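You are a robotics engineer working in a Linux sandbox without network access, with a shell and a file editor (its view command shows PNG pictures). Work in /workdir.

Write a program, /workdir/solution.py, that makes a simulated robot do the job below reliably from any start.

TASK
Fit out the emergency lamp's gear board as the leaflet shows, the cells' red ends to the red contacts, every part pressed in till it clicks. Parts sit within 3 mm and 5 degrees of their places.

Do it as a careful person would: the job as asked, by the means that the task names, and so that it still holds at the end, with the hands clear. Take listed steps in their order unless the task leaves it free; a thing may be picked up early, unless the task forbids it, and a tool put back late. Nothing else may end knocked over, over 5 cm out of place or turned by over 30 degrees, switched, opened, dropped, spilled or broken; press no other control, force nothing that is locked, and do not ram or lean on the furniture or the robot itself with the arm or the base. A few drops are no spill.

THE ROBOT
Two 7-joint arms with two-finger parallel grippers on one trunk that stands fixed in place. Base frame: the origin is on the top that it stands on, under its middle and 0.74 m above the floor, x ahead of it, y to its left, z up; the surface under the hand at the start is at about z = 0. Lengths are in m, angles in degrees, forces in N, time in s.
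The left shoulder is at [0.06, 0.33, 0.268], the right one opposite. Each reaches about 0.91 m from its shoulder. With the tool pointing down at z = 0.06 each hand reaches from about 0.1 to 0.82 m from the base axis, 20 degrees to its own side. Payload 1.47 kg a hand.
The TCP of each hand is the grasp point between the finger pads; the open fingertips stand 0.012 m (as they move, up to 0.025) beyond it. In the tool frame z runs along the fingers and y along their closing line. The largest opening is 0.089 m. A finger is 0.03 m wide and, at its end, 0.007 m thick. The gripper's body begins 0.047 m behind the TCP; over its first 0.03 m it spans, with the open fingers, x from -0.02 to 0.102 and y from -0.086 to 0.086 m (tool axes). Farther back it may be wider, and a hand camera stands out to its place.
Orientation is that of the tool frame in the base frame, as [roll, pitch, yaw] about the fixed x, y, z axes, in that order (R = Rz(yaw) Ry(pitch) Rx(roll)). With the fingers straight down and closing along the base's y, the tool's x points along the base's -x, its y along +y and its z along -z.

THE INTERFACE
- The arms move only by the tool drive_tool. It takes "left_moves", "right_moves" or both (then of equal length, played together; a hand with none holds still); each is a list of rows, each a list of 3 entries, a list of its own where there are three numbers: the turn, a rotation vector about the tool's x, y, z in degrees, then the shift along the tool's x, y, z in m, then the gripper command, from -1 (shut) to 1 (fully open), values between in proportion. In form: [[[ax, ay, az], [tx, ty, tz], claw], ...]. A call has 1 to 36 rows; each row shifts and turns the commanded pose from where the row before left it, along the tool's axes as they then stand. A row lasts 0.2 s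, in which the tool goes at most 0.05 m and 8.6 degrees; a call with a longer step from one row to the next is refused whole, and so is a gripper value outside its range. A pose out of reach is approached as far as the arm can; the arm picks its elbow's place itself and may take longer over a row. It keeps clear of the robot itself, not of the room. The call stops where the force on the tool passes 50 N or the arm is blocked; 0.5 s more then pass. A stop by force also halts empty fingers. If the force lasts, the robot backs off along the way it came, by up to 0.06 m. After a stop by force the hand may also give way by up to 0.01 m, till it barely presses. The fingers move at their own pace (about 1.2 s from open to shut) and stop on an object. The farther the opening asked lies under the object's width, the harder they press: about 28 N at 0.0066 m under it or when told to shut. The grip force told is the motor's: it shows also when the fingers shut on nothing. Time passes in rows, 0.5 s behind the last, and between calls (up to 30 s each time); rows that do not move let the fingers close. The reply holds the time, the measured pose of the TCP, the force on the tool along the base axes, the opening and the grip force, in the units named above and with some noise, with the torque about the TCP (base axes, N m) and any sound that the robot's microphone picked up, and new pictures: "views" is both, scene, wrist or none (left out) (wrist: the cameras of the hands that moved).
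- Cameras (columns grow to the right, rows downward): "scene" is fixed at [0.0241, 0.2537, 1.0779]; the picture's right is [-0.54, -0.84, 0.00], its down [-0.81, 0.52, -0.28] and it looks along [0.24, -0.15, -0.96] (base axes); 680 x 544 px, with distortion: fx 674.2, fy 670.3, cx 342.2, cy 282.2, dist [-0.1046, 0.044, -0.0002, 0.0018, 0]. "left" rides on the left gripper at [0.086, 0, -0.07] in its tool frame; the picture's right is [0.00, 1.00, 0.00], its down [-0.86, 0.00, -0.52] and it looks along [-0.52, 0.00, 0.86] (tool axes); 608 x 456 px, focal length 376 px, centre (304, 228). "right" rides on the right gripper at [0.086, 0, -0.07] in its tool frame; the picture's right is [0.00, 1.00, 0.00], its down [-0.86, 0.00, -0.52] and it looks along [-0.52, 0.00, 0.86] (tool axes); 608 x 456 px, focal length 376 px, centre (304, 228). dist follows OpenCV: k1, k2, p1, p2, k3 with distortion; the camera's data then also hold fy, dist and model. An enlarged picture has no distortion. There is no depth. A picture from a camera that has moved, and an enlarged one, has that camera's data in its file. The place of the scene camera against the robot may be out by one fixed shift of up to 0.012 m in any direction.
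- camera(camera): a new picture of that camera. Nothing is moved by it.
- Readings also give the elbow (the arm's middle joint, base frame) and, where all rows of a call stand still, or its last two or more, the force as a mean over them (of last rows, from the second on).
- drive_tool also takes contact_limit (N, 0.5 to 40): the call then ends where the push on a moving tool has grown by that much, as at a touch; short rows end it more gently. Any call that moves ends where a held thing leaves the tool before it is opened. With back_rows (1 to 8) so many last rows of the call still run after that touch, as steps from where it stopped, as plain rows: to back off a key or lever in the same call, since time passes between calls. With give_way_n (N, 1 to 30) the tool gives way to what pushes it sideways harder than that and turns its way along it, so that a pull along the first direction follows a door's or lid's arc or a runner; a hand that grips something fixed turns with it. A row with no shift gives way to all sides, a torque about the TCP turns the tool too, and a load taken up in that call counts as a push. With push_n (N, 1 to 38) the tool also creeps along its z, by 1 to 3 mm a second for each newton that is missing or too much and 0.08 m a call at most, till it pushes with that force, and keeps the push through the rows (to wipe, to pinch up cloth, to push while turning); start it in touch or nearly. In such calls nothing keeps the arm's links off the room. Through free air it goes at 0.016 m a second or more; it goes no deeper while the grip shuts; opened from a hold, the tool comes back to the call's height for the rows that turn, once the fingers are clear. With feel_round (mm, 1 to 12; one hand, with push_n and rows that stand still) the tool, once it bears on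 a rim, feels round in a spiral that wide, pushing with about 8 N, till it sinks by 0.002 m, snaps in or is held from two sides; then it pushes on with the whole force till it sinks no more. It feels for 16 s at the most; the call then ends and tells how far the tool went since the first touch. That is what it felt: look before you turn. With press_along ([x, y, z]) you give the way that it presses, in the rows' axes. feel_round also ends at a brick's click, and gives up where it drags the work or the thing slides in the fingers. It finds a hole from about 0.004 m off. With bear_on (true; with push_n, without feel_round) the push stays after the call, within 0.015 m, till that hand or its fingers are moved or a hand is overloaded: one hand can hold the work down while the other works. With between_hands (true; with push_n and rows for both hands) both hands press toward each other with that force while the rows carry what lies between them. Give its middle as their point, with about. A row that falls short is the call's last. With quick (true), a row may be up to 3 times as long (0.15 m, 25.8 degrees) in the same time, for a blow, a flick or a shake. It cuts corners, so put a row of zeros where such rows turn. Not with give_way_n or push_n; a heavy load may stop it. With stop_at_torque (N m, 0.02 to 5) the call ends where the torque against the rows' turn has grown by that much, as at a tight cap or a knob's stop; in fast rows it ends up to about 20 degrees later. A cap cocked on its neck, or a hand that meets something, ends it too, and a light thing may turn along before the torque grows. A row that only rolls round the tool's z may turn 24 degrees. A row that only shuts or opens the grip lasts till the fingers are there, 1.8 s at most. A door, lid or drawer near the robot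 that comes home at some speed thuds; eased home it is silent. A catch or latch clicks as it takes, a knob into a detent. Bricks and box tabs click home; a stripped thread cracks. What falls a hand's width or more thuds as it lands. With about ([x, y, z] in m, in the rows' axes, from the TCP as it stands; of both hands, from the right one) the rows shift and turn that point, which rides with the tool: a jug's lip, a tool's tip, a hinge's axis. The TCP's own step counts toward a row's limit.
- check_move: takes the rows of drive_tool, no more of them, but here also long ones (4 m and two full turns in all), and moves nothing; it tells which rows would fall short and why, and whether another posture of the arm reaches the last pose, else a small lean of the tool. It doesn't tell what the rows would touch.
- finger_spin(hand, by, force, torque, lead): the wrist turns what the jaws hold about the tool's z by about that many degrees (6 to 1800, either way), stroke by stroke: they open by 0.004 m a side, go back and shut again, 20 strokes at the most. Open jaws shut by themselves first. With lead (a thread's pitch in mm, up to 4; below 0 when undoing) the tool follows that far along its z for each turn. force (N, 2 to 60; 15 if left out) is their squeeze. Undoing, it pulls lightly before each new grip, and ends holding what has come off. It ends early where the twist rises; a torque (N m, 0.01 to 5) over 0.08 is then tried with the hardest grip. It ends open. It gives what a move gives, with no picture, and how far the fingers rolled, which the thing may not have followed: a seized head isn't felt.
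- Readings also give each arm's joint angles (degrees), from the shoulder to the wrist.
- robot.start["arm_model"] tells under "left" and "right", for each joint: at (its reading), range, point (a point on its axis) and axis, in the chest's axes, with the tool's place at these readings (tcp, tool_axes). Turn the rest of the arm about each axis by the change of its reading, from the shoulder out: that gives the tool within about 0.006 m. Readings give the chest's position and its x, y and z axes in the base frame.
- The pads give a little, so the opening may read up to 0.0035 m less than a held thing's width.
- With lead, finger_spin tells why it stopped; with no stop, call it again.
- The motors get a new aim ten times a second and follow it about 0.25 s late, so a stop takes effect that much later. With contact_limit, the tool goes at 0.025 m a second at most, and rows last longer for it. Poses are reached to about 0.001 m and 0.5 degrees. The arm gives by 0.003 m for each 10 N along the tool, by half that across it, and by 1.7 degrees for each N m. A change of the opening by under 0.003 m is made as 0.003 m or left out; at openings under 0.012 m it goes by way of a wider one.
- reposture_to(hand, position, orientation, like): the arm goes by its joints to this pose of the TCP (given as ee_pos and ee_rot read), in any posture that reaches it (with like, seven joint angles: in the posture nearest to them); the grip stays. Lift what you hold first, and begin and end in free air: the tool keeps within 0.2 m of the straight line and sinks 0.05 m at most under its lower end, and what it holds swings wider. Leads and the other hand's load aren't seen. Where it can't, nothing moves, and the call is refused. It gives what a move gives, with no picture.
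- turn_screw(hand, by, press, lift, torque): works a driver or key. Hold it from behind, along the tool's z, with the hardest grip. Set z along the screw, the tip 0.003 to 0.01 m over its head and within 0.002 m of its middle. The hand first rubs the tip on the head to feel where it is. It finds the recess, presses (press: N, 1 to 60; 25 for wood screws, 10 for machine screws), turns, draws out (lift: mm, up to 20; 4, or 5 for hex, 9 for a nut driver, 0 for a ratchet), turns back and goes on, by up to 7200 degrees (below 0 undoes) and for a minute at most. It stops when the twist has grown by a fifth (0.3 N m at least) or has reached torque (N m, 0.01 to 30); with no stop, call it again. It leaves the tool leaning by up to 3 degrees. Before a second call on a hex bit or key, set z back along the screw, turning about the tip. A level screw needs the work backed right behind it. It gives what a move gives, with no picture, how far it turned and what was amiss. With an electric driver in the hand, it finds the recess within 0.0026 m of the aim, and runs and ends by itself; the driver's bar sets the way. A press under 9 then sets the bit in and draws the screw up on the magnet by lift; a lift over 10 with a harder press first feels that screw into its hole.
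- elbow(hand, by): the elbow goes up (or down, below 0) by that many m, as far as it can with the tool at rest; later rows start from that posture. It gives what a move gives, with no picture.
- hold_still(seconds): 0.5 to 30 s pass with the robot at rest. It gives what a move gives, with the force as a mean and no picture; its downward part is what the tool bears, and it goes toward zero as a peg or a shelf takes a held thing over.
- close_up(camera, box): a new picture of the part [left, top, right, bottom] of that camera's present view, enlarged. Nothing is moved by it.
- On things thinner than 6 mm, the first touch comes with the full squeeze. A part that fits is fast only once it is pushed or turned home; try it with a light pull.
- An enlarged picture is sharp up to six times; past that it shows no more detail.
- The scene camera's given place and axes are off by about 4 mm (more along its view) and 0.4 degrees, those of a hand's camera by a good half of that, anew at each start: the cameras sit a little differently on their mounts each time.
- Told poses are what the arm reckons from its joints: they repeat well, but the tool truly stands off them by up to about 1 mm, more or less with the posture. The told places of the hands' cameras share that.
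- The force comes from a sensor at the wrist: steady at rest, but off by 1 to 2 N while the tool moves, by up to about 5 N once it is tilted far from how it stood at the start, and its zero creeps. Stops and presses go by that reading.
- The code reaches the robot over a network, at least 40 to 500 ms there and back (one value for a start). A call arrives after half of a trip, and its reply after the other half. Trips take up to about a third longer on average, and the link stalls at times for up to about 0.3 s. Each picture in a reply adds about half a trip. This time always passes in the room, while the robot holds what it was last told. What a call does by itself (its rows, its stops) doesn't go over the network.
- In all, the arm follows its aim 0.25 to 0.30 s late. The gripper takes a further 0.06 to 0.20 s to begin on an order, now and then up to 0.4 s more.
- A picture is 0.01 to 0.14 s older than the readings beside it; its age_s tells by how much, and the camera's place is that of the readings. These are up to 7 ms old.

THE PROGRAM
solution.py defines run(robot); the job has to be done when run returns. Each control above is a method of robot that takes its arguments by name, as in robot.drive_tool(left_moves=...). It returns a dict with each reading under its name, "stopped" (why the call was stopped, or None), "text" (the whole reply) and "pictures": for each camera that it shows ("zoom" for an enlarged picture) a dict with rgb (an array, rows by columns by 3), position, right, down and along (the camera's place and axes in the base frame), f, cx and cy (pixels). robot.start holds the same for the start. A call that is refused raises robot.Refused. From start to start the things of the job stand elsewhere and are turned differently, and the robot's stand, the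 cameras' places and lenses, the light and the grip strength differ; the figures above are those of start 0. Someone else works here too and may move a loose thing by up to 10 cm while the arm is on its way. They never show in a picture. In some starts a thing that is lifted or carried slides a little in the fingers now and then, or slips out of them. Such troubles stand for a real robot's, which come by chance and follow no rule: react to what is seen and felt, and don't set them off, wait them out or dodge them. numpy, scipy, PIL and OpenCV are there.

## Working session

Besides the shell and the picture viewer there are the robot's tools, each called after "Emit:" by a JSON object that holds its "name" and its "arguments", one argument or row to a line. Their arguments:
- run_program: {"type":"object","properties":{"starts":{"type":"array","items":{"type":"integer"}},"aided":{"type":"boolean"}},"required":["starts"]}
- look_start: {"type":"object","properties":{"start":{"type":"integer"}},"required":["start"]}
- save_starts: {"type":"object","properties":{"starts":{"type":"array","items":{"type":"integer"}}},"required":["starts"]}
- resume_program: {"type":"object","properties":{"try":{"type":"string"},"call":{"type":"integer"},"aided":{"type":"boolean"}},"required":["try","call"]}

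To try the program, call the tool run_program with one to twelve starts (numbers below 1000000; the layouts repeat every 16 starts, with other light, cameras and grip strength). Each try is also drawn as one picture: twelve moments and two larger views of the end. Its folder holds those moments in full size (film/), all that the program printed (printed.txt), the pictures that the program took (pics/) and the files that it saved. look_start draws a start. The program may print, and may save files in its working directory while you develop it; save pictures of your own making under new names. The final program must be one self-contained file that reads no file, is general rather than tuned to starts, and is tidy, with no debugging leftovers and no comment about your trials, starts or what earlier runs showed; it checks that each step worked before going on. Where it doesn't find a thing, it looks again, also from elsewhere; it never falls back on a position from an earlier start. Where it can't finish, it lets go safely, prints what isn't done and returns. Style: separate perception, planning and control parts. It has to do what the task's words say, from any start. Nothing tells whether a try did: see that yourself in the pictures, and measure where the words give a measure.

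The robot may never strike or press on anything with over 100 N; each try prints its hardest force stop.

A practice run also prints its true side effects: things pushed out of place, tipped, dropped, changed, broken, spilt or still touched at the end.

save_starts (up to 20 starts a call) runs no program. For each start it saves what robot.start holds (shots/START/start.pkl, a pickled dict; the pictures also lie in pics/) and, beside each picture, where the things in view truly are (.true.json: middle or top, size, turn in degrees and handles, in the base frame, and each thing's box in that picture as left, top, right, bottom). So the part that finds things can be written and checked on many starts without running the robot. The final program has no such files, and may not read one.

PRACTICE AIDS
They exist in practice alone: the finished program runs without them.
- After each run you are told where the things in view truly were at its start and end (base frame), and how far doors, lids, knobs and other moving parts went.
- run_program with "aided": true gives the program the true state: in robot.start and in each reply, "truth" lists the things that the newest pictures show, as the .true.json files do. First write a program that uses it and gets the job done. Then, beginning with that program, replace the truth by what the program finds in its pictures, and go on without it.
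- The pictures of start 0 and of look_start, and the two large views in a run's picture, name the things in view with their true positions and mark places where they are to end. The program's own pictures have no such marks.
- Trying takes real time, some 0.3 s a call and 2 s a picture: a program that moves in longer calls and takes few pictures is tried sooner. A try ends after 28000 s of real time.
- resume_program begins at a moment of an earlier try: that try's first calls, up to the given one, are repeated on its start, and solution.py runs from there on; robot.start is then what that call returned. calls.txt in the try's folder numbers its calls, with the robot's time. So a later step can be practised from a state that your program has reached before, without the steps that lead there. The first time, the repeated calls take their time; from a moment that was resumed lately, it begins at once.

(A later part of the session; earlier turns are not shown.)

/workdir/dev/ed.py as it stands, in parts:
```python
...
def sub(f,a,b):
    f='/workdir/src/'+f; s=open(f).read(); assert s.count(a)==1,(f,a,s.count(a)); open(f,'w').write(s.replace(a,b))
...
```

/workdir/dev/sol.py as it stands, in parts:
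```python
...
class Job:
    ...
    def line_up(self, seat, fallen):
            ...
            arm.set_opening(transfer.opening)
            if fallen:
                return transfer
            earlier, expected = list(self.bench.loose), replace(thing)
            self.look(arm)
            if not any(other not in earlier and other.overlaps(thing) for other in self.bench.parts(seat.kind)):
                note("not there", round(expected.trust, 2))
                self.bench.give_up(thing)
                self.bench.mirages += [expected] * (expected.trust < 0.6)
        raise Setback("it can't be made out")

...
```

```bash
cd /workdir && cat src/33_fallen* src/35_bench*; cat dev/ed.py dev/rec.py dev/sab.py
```

```text
# =============================================================================
# Perception: a fallen part, which may lie anyhow
# =============================================================================

QUARTER_TURNS = np.array([make_pose(rotation, (0, 0, 0)) for rotation in Rotation.create_group("O")])


class Evidence:
    """What a view says for and against a part's colours, once the known things are accounted for."""

    def __init__(self, view, kind, others):
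        self.view, self.heights = view, np.zeros(view.free.shape)
        painted = np.full(view.free.shape, "", "U6")
        for other in others:
            into = inverse(other.pose)
            for solid in other.kind.shape.solids:
                rows, columns = np.nonzero(view.outline([solid], other.pose, 0))
                ends = apply(into, view.on_level(np.c_[columns, rows], 0.0))
                heights = view.eye[2] * (1 - solid.entry(apply(into, view.eye), ends))
                nearer = heights > self.heights[rows, columns]
                self.heights[rows[nearer], columns[nearer]] = heights[nearer]
                painted[rows[nearer], columns[nearer]] = solid.colour

        self.votes = {colour: self._votes(colour, painted) for colour in sorted(set(kind.shape.close_colours))}

    def _votes(self, colour, painted):
        """For each pixel: up to 1 where the colour shows and nothing known accounts for it, and -1 where it doesn't show."""
        masks = self.view.masks
        if colour == "black":
            body = masks["black"] & ~masks["white"]
            patches = [(body & ~masks["grey"], 0.3), (body & masks["grey"], 1.0)]  # what is only dark may be a shadow
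        elif colour == "grey":
            patches = [(ndimage.binary_dilation(masks["white"], iterations=2), np.where(painted == "white", 0.5, 1.0))]
        else:
            patches = [(masks[colour], 1.0)]
        unknown = ~ndimage.binary_dilation(np.isin(painted, ("white", "grey") if colour == "white" else colour), iterations=3)
        votes = np.full(painted.shape, -1.0)
        for shown, weight in patches:
            new = shown & unknown & self.view.free
            votes = np.where(shown, weight * (new & ~large_patches(new, 15000)), votes)
        return votes * self.view.free

    def support(self, kind, poses):
        """For each pose, the share of the part's outline that has its colours, less the share that has others."""
        every = max(len(kind.shape.close_spots) // 200, 1)
        spots, colours = kind.shape.close_spots[::every], kind.shape.close_colours[::every]
        points = apply(poses, spots[:, 0])
        pixels = self.view.project(points)
        unhidden = points[..., 2] > self.view.read(self.heights, pixels) - 1 * MM
        areas = facing_areas(self.view, spots, poses) * unhidden / (len(spots) / 4)
        return sum((areas[:, colours == colour] * self.view.read(votes, pixels[:, colours == colour])).sum(1)
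                   for colour, votes in self.votes.items())


class FallenSearch:
    """Seeks a part near where it was lost, in views from several sides: first by its colours, then by its edges."""

    def __init__(self, views, lost, others):
        self.views, self.lost, self.kind, self.others = views, lost, lost.kind, others
        self.board = next(other for other in others if other.kind.is_board)
        self.evidence = [Evidence(view, lost.kind, others) for view in views]
        self.random = np.random.default_rng(0)

    def best(self):
        """The part, or None."""
        rough, _ = self._climbed(self._first_guesses(), [5] * 3)
        rough, _ = self._climbed(rough[:8], [4, 3, 3, 2, 2])
        poses, scores = self._climbed(np.r_[rough[0] @ QUARTER_TURNS, rough[1:3]], [3, 3, 2, 2, 1])
        seats = [raised(self.board.pose @ seat.pose, 1 * MM) for seat in SEATS if seat.kind is self.kind]
        best = self._sharpest([*poses[scores > scores[0] - 0.2][:14], *seats])
        tips = [best.pose @ turn(axis, angle * DEG) for axis in "xyz" for angle in (-18, 18)]
        best = self._sharpest([best.pose, squared(best.pose), *tips])
        if best.pose[2, 2] < 0 and not self.kind.has_top:
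            best.pose = best.pose @ UPSIDE_DOWN
        note("fallen", scores[0].round(2), round(best.trust, 2), round(self._support(best.pose[None])[0], 2))
        return best if best.trust > 0.5 and self._support(best.pose[None])[0] > 0.05 else None

    def _support(self, poses):
        corners = apply(poses, self.kind.shape.solids[0].corners)
        over_board = self.board.kind.shape.solids[0].distance(apply(inverse(self.board.pose), corners) * [1, 1, 0] + [0, 0, 5 * MM]) < 0
        sunk = np.maximum((over_board * BOARD_TOP * MM - corners[..., 2]).max(-1) - 1 * MM, 0)
        far = np.maximum(norm((place_of(poses) - self.lost.place)[:, :2]) - 0.06, 0)
        return np.mean([each.support(self.kind, poses) for each in self.evidence], 0) - 30 * sunk - 2 * far

    def _first_guesses(self):
        """Poses straight under where it was lost, and the best of many that put a colour of it on a patch."""
        shape = self.kind.shape
        guesses = list(raised(self.lost.pose, np.array([0.015, 0.028, 0.04]) - self.lost.place[2]))
        for each in self.evidence:
            for colour, votes in each.votes.items():
                patches = [(centre, area) for centre, area in blobs(votes > 0.4)
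                           if norm((each.view.on_level(centre, 0.02) - self.lost.place)[:2]) < 0.14]
                for centre, _ in sorted(patches, key=lambda patch: -patch[1])[:3]:
                    poses = shift(*each.view.on_level(np.tile(centre, (400, 1)), self.random.uniform(0.005, 0.055, 400)).T)
                    poses[:, :3, :3] = Rotation.random(400, random_state=self.random).as_matrix()
                    poses = poses @ shift(*-shape.close_spots[shape.close_colours == colour, 0].mean(0))
                    guesses += list(poses[np.argsort(-self._support(poses))[:2]])
        return np.array(guesses)

    def _climbed(self, poses, spreads):
        """The poses, each improved by random steps of up to so many millimetres, with their support; the best first."""
        size = self.kind.shape.size
        levers = np.maximum(np.sqrt(size @ size - size ** 2) / 3, 8 * MM)
        for spread in spreads:
            steps = self.random.normal(size=(len(poses), 30, 6)) * self.random.uniform(0, spread * MM, (len(poses), 30, 1))
            steps[:, 0] = 0
            nudges = shift(*np.moveaxis(steps[..., :3], -1, 0))
            nudges[..., :3, :3] = Rotation.from_rotvec(steps[..., 3:].reshape(-1, 3) / levers).as_matrix().reshape(-1, 30, 3, 3)
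            trials = poses[:, None] @ nudges
            scores = self._support(trials.reshape(-1, 4, 4)).reshape(len(poses), -1)
            poses = trials[np.arange(len(poses)), scores.argmax(1)]
        order = np.argsort(-scores.max(1))
        return poses[order], scores.max(1)[order]

    def _sharpest(self, poses):
        """Of the parts fitted from these poses, the one that the views bear out best; upright wins a tie."""
        rivals = []
        for pose in poses:
            seen = fit(self.views, Thing(self.kind, pose), leeway(3, 3, 8, 8), 2.5 * MM, self.others)
            trusts = sorted(agreement(view, seen, self.others) for view in self.views)
            merit = np.mean(trusts) + 0.5 * self._support(seen.pose[None])[0] + 0.02 * seen.pose[2, 2]
            rivals.append((merit, replace(seen, trust=np.mean(trusts[-2:]))))
        return max(rivals, key=lambda rival: rival[0])[1]


# =============================================================================
# Perception: what is known of the bench
# =============================================================================

MAP_STEP, MAP_CORNER = 5 * MM, np.array([-0.1, -0.8])
MAP = np.stack(np.meshgrid(np.arange(200), np.arange(340), 0, indexing="ij"), -1)[:, :, 0] * MAP_STEP
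MAP[..., :2] += MAP_CORNER
WORK_AREA = np.array([[-0.03, -0.62], [0.66, 0.72]])
SEARCH_GRID = MAP[::5, ::5].reshape(-1, 3)
FOOT_RADIUS = 0.068
SHARP_RANGE = 0.42  # the farthest distance at which small parts can be told apart

# Until the leaflet has been seen, all the room in which it may stand is kept clear.
LEAFLET_ZONE = Solid(apply(shift(0.44), LEAFLET.corners * [1.3, 1.7, 1]))


def map_values(grid, points):
    index = np.rint((points[..., :2] - MAP_CORNER) / MAP_STEP).astype(int).clip(0, np.array(grid.shape) - 1)
    return grid[index[..., 0], index[..., 1]]


def nearness(place, spread):
    """For each point of the search grid, 1 at the place, falling off round it."""
    return np.exp(-norm((SEARCH_GRID - place) / spread) ** 2)


def behind_balls(balls, eye, points):
    """Which points have a ball between them and the eye."""
    rays, centres = unit(points - eye), balls[:, :3] - eye
    along = (rays @ centres.T).clip(0, norm(points - eye)[:, None])
    return (norm(centres) ** 2 - 2 * along * (rays @ centres.T) + along ** 2 < balls[:, 3] ** 2).any(1)


class LeafletFinder:
    """Sums up, over the views, how well each pose of the leaflet puts its pale face on the edge of the table's green."""

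    def __init__(self):
        x, y, heading = np.meshgrid(np.arange(0.38, 0.6, 5 * MM), np.arange(-0.25, 0.25, 5 * MM), np.arange(-10, 11, 2))
        self.places = np.c_[x.ravel(), y.ravel(), heading.ravel() * DEG]
        self.votes = np.zeros((len(self.places), 3))  # for its lower edge and its two ends

    def _rim(self, inset):
        """For each pose, points so far inside the face's lower edge (14 of them) and its ends (4 each)."""
        lower = [(inset, y) for y in np.linspace(-0.95, 0.95, 14) * LEAFLET_HALF_WIDTH]
        ends = [(up, side * (LEAFLET_HALF_WIDTH - inset)) for side in (-1, 1) for up in (0.015, 0.03, 0.045, 0.06)]
        x, y, heading = self.places.T
        return apply(shift(x, y) @ turn("z", heading), [up * LEAFLET_SLOPE + [0, y, 0] for up, y in lower + ends])

    def take_in(self, view):
        """The leaflet, once its lower edge and one of its ends have shown."""
        inner, outer = view.project(self._rim(6 * MM)), view.project(self._rim(-6 * MM))
        shown = view.read(view.free, inner) & view.read(view.free, outer)
        borne_out = view.read(view.masks["white"], inner) & view.read(view.masks["green"], outer)
        self.votes += np.add.reduceat(shown * np.where(borne_out, 1, -0.5), [0, 14, 18], axis=1)
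        scores = self.votes.sum(1)
        best = scores > scores.max() - 1
        lower, *ends = self.votes[best].mean(0)
        x, y, heading = self.places[best].mean(0)
        return LEAFLET.moved(shift(x, y) @ turn("z", heading)) if lower >= 8 and max(ends) >= 3 else None


class Bench:
    """The board, the loose parts, the leaflet and the walls, as the views so far have shown them."""

    def __init__(self, feet):
        self.feet = np.array(feet)[:, :2]                # where the robot stands on the table
        self.steps_done = 0
        self.board, self.loose, self.leaflet = None, [], LEAFLET_ZONE
        self.missing = None                              # the part last missed, as it was last known
        self.astray = set()                              # kinds of which one may lie on its side
        self.mirages = []                                # what looked like a part from afar, but not from close by
        self.walls = np.array([0.65, 0.50])              # the room is free at least up to this x and y
        self.table, self.bare = np.zeros((2, *MAP.shape[:2]), bool)
        self.leaflet_finder = LeafletFinder()
        self.unsearched = np.ones(len(SEARCH_GRID))

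    @property
    def leaflet_seen(self):
        return self.leaflet is not LEAFLET_ZONE

    @property
    def kinds_left(self):
        return list(dict.fromkeys(seat.kind for seat in SEATS[self.steps_done:]))

    def parts(self, kind):
        return [thing for thing in self.loose if thing.kind is kind]

    def may_lie_at(self, points):
        """Where a thing can lie at all."""
        inside = ((points[..., :2] > WORK_AREA[0]) & (points[..., :2] < WORK_AREA[1])).all(-1)
        off_robot = norm(points[..., None, :2] - self.feet).min(-1) > FOOT_RADIUS
        return inside & off_robot & (self.leaflet.distance(points + [0, 0, 0.02]) > 0)

    def things_besides(self, *things):
        return [other for other in [self.board] + self.loose if other and other not in things]

    def lies_in(self, seat, thing):
        """Whether a part lies so in its seat that a push takes it home."""
        home = upright_over(self.board.pose @ seat.pose, thing)
        offset = thing.place - place_of(home)
        return norm(offset[:2]) < 2 * MM and offset[2] < seat.kind.guided_from and gap_between(home, thing.pose)[1] < 5 * DEG

    def take_in(self, view, robot_balls, busy_with=()):
        """Brings everything up to date with a whole picture; while a part is in work, only the board."""
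        view.block_where(lambda eye, points: behind_balls(robot_balls, eye, points))
        if self.steps_done == 0 or not self.leaflet_seen:
            self.leaflet = self.leaflet_finder.take_in(view) or self.leaflet
        view.block_where(lambda eye, points: self.leaflet.entry(eye, points, inset=-6 * MM) < 1)
        self._chart(view)
        self._track_board(view, busy_with)
        if not busy_with:
            self._track_parts(view)
            self._mark_searched(view)

    def _chart(self, view):
        pixels, near = view.project(MAP), norm(MAP - view.eye) < 0.6
        green, tray = (view.read(large_patches(view.masks[colour] & view.free, 12000), pixels) & near
                       for colour in ("green", TRAY_COLOUR))
        self.bare = np.where(view.read(view.free, pixels) & near, green, self.bare)
        self.table |= green | tray
        for axis in (0, 1):
            spanned = np.flatnonzero(self.table.sum(1 - axis) > 20)
            self.walls[axis] = np.max(MAP_CORNER[axis] + spanned * MAP_STEP, initial=self.walls[axis])

    def _track_board(self, view, others):
        if self.board:
            if view.share_shown(self.board) < (0.15 if others else 0.4):
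                return
            board = board_in(view, self.board, others)
            if board:
                self.board = board
                return
            note("board lost", view.share_shown(self.board))
            self.lose_board()
        found = detect(view, (board_after(self.steps_done),), others, wanted=self.may_lie_at)
        self.board = found[0] if found and found[0].trust > 0.5 else None
        if self.board:
            self.loose = [thing for thing in self.loose if self.board.distance(thing.place) > 25 * MM]

    def _track_parts(self, view):
        def well_shown(thing):
            return view.share_shown(thing) > 0.9 and view.depth(thing.place) < SHARP_RANGE

        board = [self.board] if self.board else []
        expected = [thing for thing in self.loose if well_shown(thing)]
        for thing in expected:
            thing.trust /= 2
        for thing in detect(view, self.kinds_left, board, expected, self.may_lie_at, self.astray):
            if any(thing.overlaps(mirage) and thing.trust < mirage.trust + 0.15 for mirage in self.mirages):
                continue
            rivals = [other for other in self.loose + board if thing.overlaps(other)]
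            if not rivals or well_shown(thing) and self.board not in rivals:
                self.loose = [other for other in self.loose if other not in rivals] + [thing]
        self.loose = [thing for thing in self.loose if thing.trust > 0.3 and self.may_lie_at(thing.place)]

    def _mark_searched(self, view):
        pixels, near = view.project(SEARCH_GRID), view.depth(SEARCH_GRID) < SHARP_RANGE
        inner = cv2.erode(view.free.astype(np.uint8), np.ones((41, 41), np.uint8), borderValue=0) > 0
        self.unsearched[view.read(np.ones_like(view.free), pixels) & near] *= 0.6
        self.unsearched[view.read(inner, pixels) & near] *= 0.05

    def worth_searching(self):
        return self.unsearched * self.may_lie_at(SEARCH_GRID) * (SEARCH_GRID[:, :2] < self.walls + 0.1).all(1)

    def search_again(self, place):
        """Makes the whole bench worth another look, most of all round this place."""
        self.unsearched = 0.3 + 5 * nearness(place, 0.13)

    def lose_board(self):
        """Notes that the board is no longer where it was."""
        self.search_again(self.board.place)
        self.board = None

    def remove(self, thing):
        self.loose = [other for other in self.loose if other.kind is not thing.kind or not other.overlaps(thing)]

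    def give_up(self, thing):
        """Notes that a part is no longer where it was."""
        self.remove(thing)
        self.missing = thing
        self.astray.add(thing.kind)
        self.search_again(thing.place)

    def take_in_fallen(self, views, lost):
        """The part that views from several sides show near where one was lost, or None."""
        fallen = FallenSearch(views, lost, self.things_besides()).best()
        if fallen:
            self.loose = [thing for thing in self.loose if not thing.overlaps(fallen)] + [fallen]
        return fallen

    def note_step_done(self):
        self.steps_done += 1
        self.missing, self.mirages = None, []
        self.board = replace(self.board, kind=board_after(self.steps_done))
        self.loose = [thing for thing in self.loose if thing.kind in self.kinds_left]

    def is_clear(self, points, gap, ignored=()):
        """Whether all the points keep this far from the things on the bench."""
        return all(norm(points - thing.place).min() > gap + thing.kind.shape.radius or thing.distance(points).min() > gap
                   for thing in self.things_besides(*ignored))

    def free_spots(self, radius):
        """A few places with bare table all round them, those in easy reach of both arms first."""
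        room = ndimage.distance_transform_edt(self.bare, MAP_STEP)
        spots = SEARCH_GRID[(map_values(room, SEARCH_GRID) > radius) & (np.abs(SEARCH_GRID[:, 0] - 0.3) < 0.17)]
        spots = [spot for spot in spots if self.may_lie_at(spot) and self.is_clear(spot[None] + [0, 0, 5 * MM], radius)]
        chosen = []
        for spot in sorted(spots, key=lambda spot: norm(spot - [0.35, 0, 0]) - 2 * min(map_values(room, spot), 0.09)):
            if len(chosen) < 4 and all(norm(spot - other) > 0.07 for other in chosen):
                chosen.append(spot)
        return chosen


G,P,V,B,R,L,C,J='10_geometry.py 20_product.py 30_perception.py 35_bench.py 40_robot.py 45_planner.py 50_control.py 60_job.py'.split()
def sub(f,a,b):
    f='/workdir/src/'+f; s=open(f).read(); assert s.count(a)==1,(f,a,s.count(a)); open(f,'w').write(s.replace(a,b))
def cut(f,a,b,new):
    f='/workdir/src/'+f; s=open(f).read(); assert s.count(a)==1,(f,a,s.count(a)); i=s.index(a); j=s.index(b,i) if b else len(s); open(f,'w').write(s[:i]+new+s[j:])
import pickle,copy,time,glob,cv2,numpy as np
def strip(r):
    r=dict(r); r['pictures']={k:{a:b for a,b in p.items() if a!='rgb'} for k,p in (r.get('pictures') or {}).items()}; return r
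class Rec:
    def __init__(s,robot): s.r=robot; s.start=robot.start; s.Refused=robot.Refused; s.log=[('start',{},strip(robot.start))]
    def __getattr__(s,name):
        f=getattr(s.r,name)
        def call(**k):
            t0=time.time()
            if len(s.log)>s.cap: raise End('cap')
            try: r=f(**k)
            except s.Refused as e: s.log.append((name,k,str(e))); raise
            s.log.append((name,k,dict(strip(r),wall=time.time()-t0))); return r
        return call
def run(robot,sol,cap=1100):
    R=Rec(robot); R.cap=cap; R.notes=open('notes.txt','w'); sol.NOTE=R; t0=time.time(); c0=time.process_time()
    import builtins; said=[]
    def say(*a,**k):
        if 'file' in k: return builtins.print(*a,**k)
        builtins.print(*a,file=R.notes,flush=True); said.append(' '.join(map(str,a)))
    sol.print=say
    old=sol.FallenSearch
    class Saving(old):
        def __init__(s,views,lost,others,*a):
            out=[]
            for v in views:
                d=dict(v.__dict__); d['image']=d['image'].astype(np.float16); del d['masks']; out.append(d)
            n=len(R.log)-1; T={}
            for e in R.log[-8:]:
                if isinstance(e[2],dict) and e[2].get('truth'): T=e[2]['truth']
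            board=[t for t in others if t.kind.is_board]
            steps=sum('is home' in x for x in said)
            pickle.dump(dict(views=out,kind=lost.kind.name,steps=steps,lost=lost.pose,others=[(t.kind.name,t.pose,t.trust) for t in others],truth=T),open(f'fall_{n:04d}.pkl','wb'))
            old.__init__(s,views,lost,others,*a)
    sol.FallenSearch=Saving
    try: sol.run(R)
    except End: say('CAPPED')
    finally:
        pickle.dump(R.log,open('rec.pkl','wb')); print('calls',len(R.log),'real',round(time.time()-t0),'cpu',round(time.process_time()-c0),'home',sum('is home' in x for x in said))
        print(' | '.join(x.replace('Setback with the ','') for x in said if 'is home' not in x)[:700])
def folder(n):
    n=str(n).split('.'); return glob.glob(f'/workdir/runs/{int(n[0]):03d}_start'+(n[1] if len(n)>1 else '*'))[0]
def picfile(n,i,log,k):
    if i==0: return f'{folder(n)}/pics/000_{k}.png'
    files=sorted(glob.glob(folder(n)+'/pics/*.png'),key=lambda f:int(f.split('/')[-1].split('_')[0]))[3:]
    return files[sum(len(e[2]['pictures']) for e in log[1:i] if isinstance(e[2],dict))]
def reply(n,i,log):
    r=copy.deepcopy(log[i][2])
    for k,p in r['pictures'].items(): p['rgb']=cv2.imread(picfile(n,i,log,k))[:,:,::-1].copy()
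    return r
def getlog(n): return pickle.load(open(glob.glob(folder(n)+'/**/rec.pkl',recursive=True)[0],'rb'))
class End(BaseException): pass
class Replay:
    class Refused(Exception): pass
    def __init__(s,n,stop=10**9): s.n=n; s.all=getlog(n); s.log=s.all[:1]; s.start=reply(n,0,s.all); s.stop=stop
    def __getattr__(s,name):
        def call(**k):
            i=len(s.log)
            if i>=min(s.stop,len(s.all)) or s.all[i][0]!=name: raise End((i,name))
            s.log.append(s.all[i])
            if isinstance(s.all[i][2],str): raise s.Refused(s.all[i][2])
            return reply(s.n,i,s.all)
        return call
"""dev only: lets parts fall at random places, to practise finding and fetching them again"""
import numpy as np, rec
def install(sol, robot, p=0.75, most=1):
    rnd=np.random.default_rng(int(abs(robot.start['left_ee_pos'][0])*1e4+abs(robot.start['right_ee_pos'][1])*1e7)); count={}
    def drop(arm, way):
        pose=arm.held; w=arm.width
        arm.load=None; arm.opening=w+0.006
        arm._drive([sol.shift(*way*(k+1))@arm.aim for k in range(3)])
        arm.rise(); arm.set_opening(0.0)
        sol.note("SAB dropped", pose.kind.name, (pose.place*1000).round())
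        raise sol.Dropped(pose)
    def due(job,share):
        k=job.bench.steps_done
        if count.get(k,0)<most and rnd.random()<p*share: count[k]=count.get(k,0)+1; return True
    def way(): a=rnd.uniform(0,6.28); return np.array([np.cos(a),np.sin(a),0])*rnd.uniform(0,0.02)
    put_in, pick_up = sol.Job.put_in, sol.Job.pick_up
    def new_pick(job, transfer):
        pick_up(job, transfer)
        if due(job,0.3):
            arm=transfer.arm; arm.move(sol.shift(*way()*2)@arm.aim); drop(arm, way())
    def new_put(job, arm, seat):
        if due(job,1):
            if rnd.random()<0.35:
                job.hold_over(arm, seat); arm.move(sol.raised(job.tool_at_seat(arm, seat), rnd.uniform(seat.kind.lead_in+0.006,0.055)), stride=0.005, contact=4); drop(arm, way()*0)
            inward=sol.unit((job.bench.board.place-arm.held.place)*[1,1,0])
            arm.move(sol.shift(*(way()*1.5+inward*rnd.uniform(0,0.03)))@arm.aim); drop(arm, way())
        put_in(job, arm, seat)
    sol.Job.put_in, sol.Job.pick_up = new_put, new_pick
```

```bash
cd /workdir/dev && cat > _e.py <<'EOF'
from ed import *
sub(J,"                self.bench.mirages += [expected] * (expected.trust < 0.6)\n","                if expected.trust < 0.6:\n                    self.bench.mirages.append(expected)\n")
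EOF
python _e.py; cd ../runs; ls | tail -30; grep -h -E "touch|wiggled| on |felt|is home" 027_start{7,16,24,25,30,18}/notes.txt | awk '{$1="";print}' | cut -c1-110 | head -190
```

```text
022_start1
022_start6
023_start0
023_start2
023_start3
023_start4
023_start5
023_start7
024_start12
025_start12
026_start0
026_start1
026_start10
026_start11
026_start13
026_start2
026_start6
026_start8
027_start16
027_start18
027_start19
027_start20
027_start24
027_start25
027_start28
027_start30
027_start31
027_start5
027_start6
027_start7
 touch [ 0.1 0. -6.6 -0. -0.2 0.2] [-0.3 0.1 2.1]
 The cell is home.
 touch [-2.8 -0.3 -5.6 -0.1 -0.1 0.2] [-0.4 0.1 1.8]
 The cell is home.
 touch [-0.2 -0.1 -6.7 -0. 0.1 -0.1] [0.5 0.3 1.4]
 The cell is home.
 touch [ 0.5 -0.1 -2.1 -0. -0.1 0.1] [-0.2 -0.2 0.7]
 The clamp bar is home.
 touch [-0.1 -0. -2. -0. 0.2 -0.2] [0.5 0.2 0.7]
 The charger module is home.
 touch [-0.3 0.3 -4.5 -0. -0.3 0.1] [0.2 0.1 0.7]
 wiggled [ 0.6 0.2 -1.5 0.1 0.1 -0. ] [1.4 0.4 0.4]
 The relay is home.
 touch [ 0.1 0.5 -3.8 -0.1 -0.1 -0. ] [0.5 0.4 0.7]
 wiggled [-0.1 0.3 -0.8 -0.1 -0.1 -0. ] [ 1.3 -0.1 0.2]
 The relay is home.
 touch [ 0.1 0.7 -1.1 0.1 0. 0. ] [0.3 0.3 0.8]
 The mains fuse is home.
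 touch [ 0.2 0.1 -2. 0.1 -0.4 -0.2] [0.2 0.4 0.4]
 The battery fuse is home.
 touch [ 0.7 -0.3 -2.8 -0.2 0. -0. ] [ 0.1 -0.2 1.2]
 The button cap is home.
 touch [-0.4 0.3 -0.7 0.1 -0.1 -0.3] [0.1 0.4 1. ]
 The medium terminal block is home.
 touch [ 0.7 0.2 -1.7 -0.1 -0.3 0.1] [0.1 0.1 0.5]
 The wide terminal block is home.
 touch [ 1.1 0.5 -1.8 -0.1 0.1 0. ] [0.1 0.8 0.5]
 The narrow terminal block is home.
 touch [-0.6 0.1 -5.9 -0. -0. 0. ] [-0.5 0.7 0.1]
 The cell is home.
 touch [-0.2 -0.2 -6.5 0. -0.1 0. ] [ 0.6 -1.3 1.9]
 The cell is home.
 touch [-0.2 -0.5 -6.2 0. -0.1 -0. ] [ 0.4 -0.7 -1.1]
 The cell is home.
 touch [ 0.3 -0. -1.5 -0.1 -0.1 -0. ] [-1.7 -0.2 0. ]
 The clamp bar is home.
 touch [ 0.5 0. -2.1 -0.2 0.3 -0. ] [ 0.3 -0.4 -0.2]
 The charger module is home.
 touch [ 0.3 -0.1 -1.3 0.2 0. -0.1] [ 0.2 -0.8 0.1]
 The relay is home.
 touch [ 0.4 -0.2 -1.7 -0.1 -0. 0.1] [ 0.5 -0.4 0.2]
 The relay is home.
 touch [ 0.5 -0.3 -1.4 0.1 -0.3 0.2] [ 0. -0.5 0.7]
 The mains fuse is home.
 touch [ 0.2 0.1 -1.5 -0.1 -0.1 0.1] [ 0.7 -0.5 -0.2]
 The battery fuse is home.
 touch [ 0.3 0.3 -2.6 0.1 0.1 -0. ] [ 0.8 -0.3 0.8]
 The button cap is home.
 touch [-0.2 0.2 -1.2 0.2 0.2 0. ] [ 0.5 -0.4 -0.3]
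 The medium terminal block is home.
 touch [ 0.1 -0.2 -1.5 -0.2 0. 0.2] [ 0.6 0. -0.2]
 The wide terminal block is home.
 touch [ 0.2 0.2 -4.3 -0.2 -0. 0.1] [ 0.2 -0.2 -0.1]
 wiggled [-0.4 0.2 -2.7 0.1 -0. 0.1] [ 1.6 -1.6 -0.7]
 The narrow terminal block is home.
 touch [ 0.1 -0.1 -6.4 0. -0.4 0.2] [-0.5 -2.1 1.7]
 The cell is home.
 touch [-0.8 -0.2 -6.3 -0. 0. -0. ] [-0.8 -1.2 2.2]
 The cell is home.
 touch [ 0.3 0.2 -6.6 0.2 -0. -0.1] [-0.1 0.6 0.4]
 The cell is home.
 touch [ 0.3 0.5 -1.8 0.2 -0.3 0. ] [-0.5 0.5 0.6]
 The clamp bar is home.
 touch [ 0.6 -0.4 -2. 0.1 -0. -0.1] [0.2 0.1 0. ]
 The charger module is home.
 touch [ 0.2 -0. -1.1 0. 0.3 -0.2] [-0.3 0. -0.2]
 The relay is home.
 touch [-0.3 0.1 -1. -0.1 0.1 -0.1] [ 0.1 0.2 -0.6]
 The relay is home.
 touch [ 0.1 0.3 -1.3 -0.2 -0. -0.1] [-0.3 -0.1 0.3]
 The mains fuse is home.
 touch [ 0.7 -0.2 -1.7 -0.1 -0.1 0.1] [0.6 1. 0.9]
 The battery fuse is home.
 touch [-0.3 -0.4 -6.7 0. 0.2 0. ] [-0.3 0.7 1.4]
 wiggled [ 1. 0.3 -2.8 0. 0.1 0. ] [ 1.1 -0.1 1.1]
 The button cap is home.
 touch [-0.3 -0.1 -0.9 -0. -0.1 -0. ] [-0.4 0. 0. ]
 The medium terminal block is home.
 touch [-0.1 0. -1.5 -0.1 0.3 0.3] [0.8 1.1 0.8]
 The wide terminal block is home.
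 touch [ 0. 0.2 -1.5 -0.1 0.1 -0.3] [0.3 0.7 1.2]
 The narrow terminal block is home.
 touch [-0.2 0.5 -7.5 0. -0.2 -0.1] [ 0. -0.1 0. ]
 The cell is home.
 touch [-0.2 -0.1 -6.6 0. -0.3 0.1] [0.7 0.1 1.5]
 The cell is home.
 touch [-2.1 -0.2 -6. -0.1 -0.1 -0. ] [1.5 0.8 1.6]
 The cell is home.
 touch [ 0.7 -0.1 -1.8 -0.2 -0.1 -0.1] [0.1 0. 0.2]
 The clamp bar is home.
 touch [-0. 0.4 -2.1 0.1 -0. -0. ] [-0.1 0. 0.5]
 The charger module is home.
 touch [-0.2 -0.1 -3.8 0.2 0.2 -0.1] [ 0. -0.1 -0.1]
 wiggled [-1. -0.1 -1.6 -0.1 -0. -0.1] [ 1.1 -0.3 -0.3]
 The relay is home.
 touch [-0.5 0. -1.2 -0.1 0. -0.2] [-0.5 -0.3 0.6]
 The relay is home.
 touch [-0.1 0.5 -1.2 0. -0. 0.2] [-0.1 0. 0.6]
 The mains fuse is home.
 touch [-0.3 -0.4 -5.9 -0.1 -0.2 -0.3] [-0.6 -0.2 0.4]
 wiggled [ 0.5 0.3 -4.6 -0.1 0.2 -0.2] [-2.7 0. -0.2]
 touch [-0.7 0.1 -5.9 0. 0.1 0.1] [-0.3 -0.3 0.5]
 wiggled [-0.7 0.8 -3.4 0. 0.2 0.2] [-1.8 -1.6 -0.3]
 on [-0.2 0.6 -1.8 0. 0.1 0.1] [-1.1 -0.7 0.8]
 The battery fuse is home.
 touch [ 0.5 0.1 -2. -0.3 0.1 0. ] [-0.1 0.2 1.4]
 The button cap is home.
 touch [-0.2 0.2 -3.7 -0.1 0.1 0. ] [ 0. 0. -0.1]
 wiggled [-0. 0.1 -1.9 -0.1 0. 0. ] [ 1.1 0. -0.4]
 The medium terminal block is home.
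 touch [-0.1 0.6 -4.3 0. 0.1 0.3] [-0.1 -0.1 0.1]
 wiggled [ 0.5 0.1 -2.2 0. 0.1 0.3] [ 1.2 -0.2 -0.5]
 The wide terminal block is home.
 touch [ 0.5 -0.2 -0.8 0. 0.3 0.1] [ 0.4 -1.2 1.2]
 The narrow terminal block is home.
 touch [ 0.1 -0.4 -6.5 -0. -0.2 0.1] [-0.2 -0.6 1.7]
 The cell is home.
 touch [-0.5 0.2 -5.9 0. 0.2 0.1] [ 0.1 -0.6 0.5]
 The cell is home.
 touch [-2.1 0.4 -6.5 0. -0.2 0.2] [-0.4 0.4 0.5]
 The cell is home.
 touch [ 0.3 -0.2 -1.7 0.1 -0. 0.1] [0.2 0.6 0.4]
 The clamp bar is home.
 touch [ 0.7 -0. -2.3 0.1 0.2 -0.1] [ 0.1 -0.4 0.9]
 The charger module is home.
 touch [ 0.1 0.1 -1.6 -0.1 0.2 0. ] [-0.1 -0.4 0.4]
 The relay is home.
 touch [ 0.2 -0.1 -0.8 -0.1 -0.1 -0.2] [ 0. -0.7 2.1]
 The relay is home.
 touch [ 0.2 0.4 -4. 0.2 0.2 -0.2] [ 0.6 -0.6 0.1]
 wiggled [ 0.3 -0.1 -1.2 0.1 -0. -0.1] [ 1.1 -1.2 0.2]
 The mains fuse is home.
 touch [ 0.1 -0.4 -1.4 0.1 0. -0. ] [0.2 0.1 0.2]
 The battery fuse is home.
 touch [ 0.2 -0.3 -1.6 -0.2 -0.2 -0. ] [0.1 0.4 0.7]
 The button cap is home.
 touch [ 0.5 0.3 -4.3 -0.2 -0.2 0.1] [0.3 0.4 0. ]
 wiggled [ 0.6 0.5 -2.1 -0. -0.1 0. ] [ 2.1 2.1 -0.4]
 The medium terminal block is home.
 touch [-0.3 0.4 -1.7 -0. -0. 0.1] [0.1 0. 0.1]
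 The wide terminal block is home.
 touch [ 0.4 -0.1 -1.5 -0.1 -0.1 -0.3] [0.2 0.5 0.4]
 The narrow terminal block is home.
 touch [-0.4 0.3 -6.4 0. 0.1 0.1] [-0.2 -0.1 0.6]
 The cell is home.
 touch [-0.3 0. -6. -0. 0.2 0.2] [ 0.7 -1.2 2.3]
 The cell is home.
 touch [-0.4 -0.1 -6. 0.1 0.2 0.2] [ 0.6 0.4 -0.6]
 The cell is home.
 touch [ 0.3 -0. -1.9 0.4 -0.1 0.1] [-0.9 -0.3 1. ]
 The clamp bar is home.
 touch [ 0. 0.2 -2. 0.1 0.1 -0.3] [ 0.1 -0.4 0.5]
 The charger module is home.
 touch [-0.2 0.5 -1.2 0. 0.2 -0.1] [ 0.1 -0.2 0.5]
 The relay is home.
 touch [-0.3 -0.1 -0.8 0.1 0.1 -0.2] [ 0.6 -0.1 0.4]
 The relay is home.
 touch [-0.1 0.3 -1.2 0.1 0. 0.2] [ 0.5 -0.1 0.6]
 The mains fuse is home.
 touch [-0.1 0.2 -1.1 0.1 -0. 0.2] [-0.7 -0.1 1.4]
 The battery fuse is home.
 touch [ 0.2 -0.1 -1.6 0. 0.1 0. ] [-1. 0. 1.1]
 The button cap is home.
 touch [ 0.5 0.1 -1.2 -0. -0.1 -0.2] [ 0.7 -0.7 2.1]
 The medium terminal block is home.
 touch [ 0.6 -0.3 -4.2 0.2 0.3 0.1] [-0.9 0.2 0.7]
 wiggled [-0.1 0. -2.4 -0.1 0. 0. ] [0.4 0.1 0.6]
 The wide terminal block is home.
 touch [-1.5 -0.3 -4.5 -0.2 -0.1 -0.1] [ 1. 0. -0.1]
 wiggled [-1.6 -0.3 -4.5 -0.2 0.1 -0. ] [ 1.6 -2.3 1.1]
 touch [-2.1 -0.9 -4.6 -0.1 0.1 -0.2] [1.1 0. 0.3]
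 wiggled [-2. -0.8 -4.4 -0.1 0.2 -0.1] [ 1.6 -2.6 1.7]
 touch [-2.7 -1.6 -4.7 -0.1 -0. -0.2] [ 0.6 -0.6 -0.1]
 wiggled [-3. -1.7 -4.8 -0.2 0.1 -0.1] [ 1.3 -2.6 1.3]
 touch [-3.9 -2.7 -5.5 -0. -0.1 -0.2] [0.7 0.4 0.9]
 wiggled [-4.9 -5.3 -5.1 -0.1 -0.1 -0.2] [ 0.3 -0.7 1.6]
 felt [-17.2 -7.7 4.4 -0.5 -0.3 -0.1]
```

```bash
cd /workdir/dev && cat calls.py; grep -n "" ../runs/027_start18/notes.txt | sed -n '/wide terminal block is home/,+32p' | cut -c1-170
```

```text
import rec,sys,numpy as np
np.set_printoptions(suppress=True,linewidth=200)
n=sys.argv[1]; a,b=int(sys.argv[2]),int(sys.argv[3]); name=sys.argv[4] if len(sys.argv)>4 else None
log=rec.getlog(n)
for i in range(a,min(b+1,len(log))):
    f,k,r=log[i]
    side=k.get('hand') or k.get('camera') or ('left' if 'left_moves' in k else 'right')
    rows=k.get(side+'_moves'); d=f"{len(rows)} rows {(np.sum([x[1] for x in rows],0)*1000).round(1)} claw {rows[0][2]:.2f} {({a:b for a,b in k.items() if 'moves' not in a}) or ''}" if rows else str(np.round(k.get('like',[]),0))
    if not isinstance(r,dict): print(i,f,side,d,np.round(k.get('position',0),3),'REFUSED',r); continue
    if side+'_ee_pos' not in r: print(i,f,k); continue
    extra=r['text'].split('time_s')[0].strip().replace('\n',' | ')
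    T=[(t['centre'],t['yaw'],t['tilt']) for t in r.get('truth') or [] if name and name in t['name']]
    print(i,f[:5],side[0],d,'t',r['time_s'],(np.array(r[side+'_ee_pos'])*1000).round(1),'w',r[side+'_gripper_width'],'gf',r[side+'_gripper_force'],'F',r[side+'_contact_force'],r.get('heard') or '',extra[:170],T or '')
148:12. The wide terminal block is home.
149:   452 plan right [ 223. -362.   14.] [ 14. -68. -54. 175. -37.  72.  82.] 4.1
150:   458 pick right [ 222.  -362.5   15.1] -79 0 0.96 lean -15 cost 2.2 True
151:   462 refit 1.0 [ 0.  -0.1 -0.1 -0.2 -0.5  0.4]
152:   469 refit 0.96 [ 0.3 -0.1 -0.6 -0.   0.3  0. ]
153:   472 refit 1.0 [-0.  0. -0.  0.  0.  0.]
154:   472 board 0.97 [-0.1 -0.3 -0.1  0.   0.1  0. ]
155:   474 touch [-1.5 -0.3 -4.5 -0.2 -0.1 -0.1] [ 1.   0.  -0.1]
156:   476 wiggled [-1.6 -0.3 -4.5 -0.2  0.1 -0. ] [ 1.6 -2.3  1.1]
157:   478 refit 0.95 [-0.  -0.1 -0.  -0.  -0.1  0. ]
158:   481 refit 1.0 [ 0.   0.1  0.   0.  -0.1  0. ]
159:   481 board 0.94 [ 0.  -0.1 -0.1  0.1  0.1 -0. ]
160:   483 touch [-2.1 -0.9 -4.6 -0.1  0.1 -0.2] [1.1 0.  0.3]
161:   485 wiggled [-2.  -0.8 -4.4 -0.1  0.2 -0.1] [ 1.6 -2.6  1.7]
162:   487 refit 0.95 [-0.  -0.1 -0.  -0.   0.   0. ]
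163:   490 refit 0.96 [-0.   0.   0.   0.   0.2  0. ]
164:   490 board 0.96 [-0.   0.2 -0.1  0.   0.1  0. ]
165:   492 touch [-2.7 -1.6 -4.7 -0.1 -0.  -0.2] [ 0.6 -0.6 -0.1]
166:   494 wiggled [-3.  -1.7 -4.8 -0.2  0.1 -0.1] [ 1.3 -2.6  1.3]
167:   496 refit 0.98 [ 0. -0. -0. -0. -0. -0.]
168:   499 refit 0.92 [-0.   0.   0.  -0.   0.1 -0. ]
169:   499 board 0.97 [ 0.   0.  -0.1  0.1  0.1  0. ]
170:   501 touch [-3.9 -2.7 -5.5 -0.  -0.1 -0.2] [0.7 0.4 0.9]
171:   503 wiggled [-4.9 -5.3 -5.1 -0.1 -0.1 -0.2] [ 0.3 -0.7  1.6]
172:   504 stopped stopped in row 3 (right hand): it sank and bears again, or is held from two sides; the commanded pose is now the measured one 0.0159
173:   504 felt [-17.2  -7.7   4.4  -0.5  -0.3  -0.1]
174:   511 top -0.1
175:   521 press 1.3 [-0.8 -3.1 40.7] 0
176:   524 check 0.29 [ 1.3 -1.4  0.1 -0.1  0.   0.7] -0.4 False
177:Setback with the narrow terminal block: it is not in its seat.
178:   524 at
179:   532 fallen 0.83 0.24 0.61
180:   532 found narrow terminal block [176. 164.  22.] None
```

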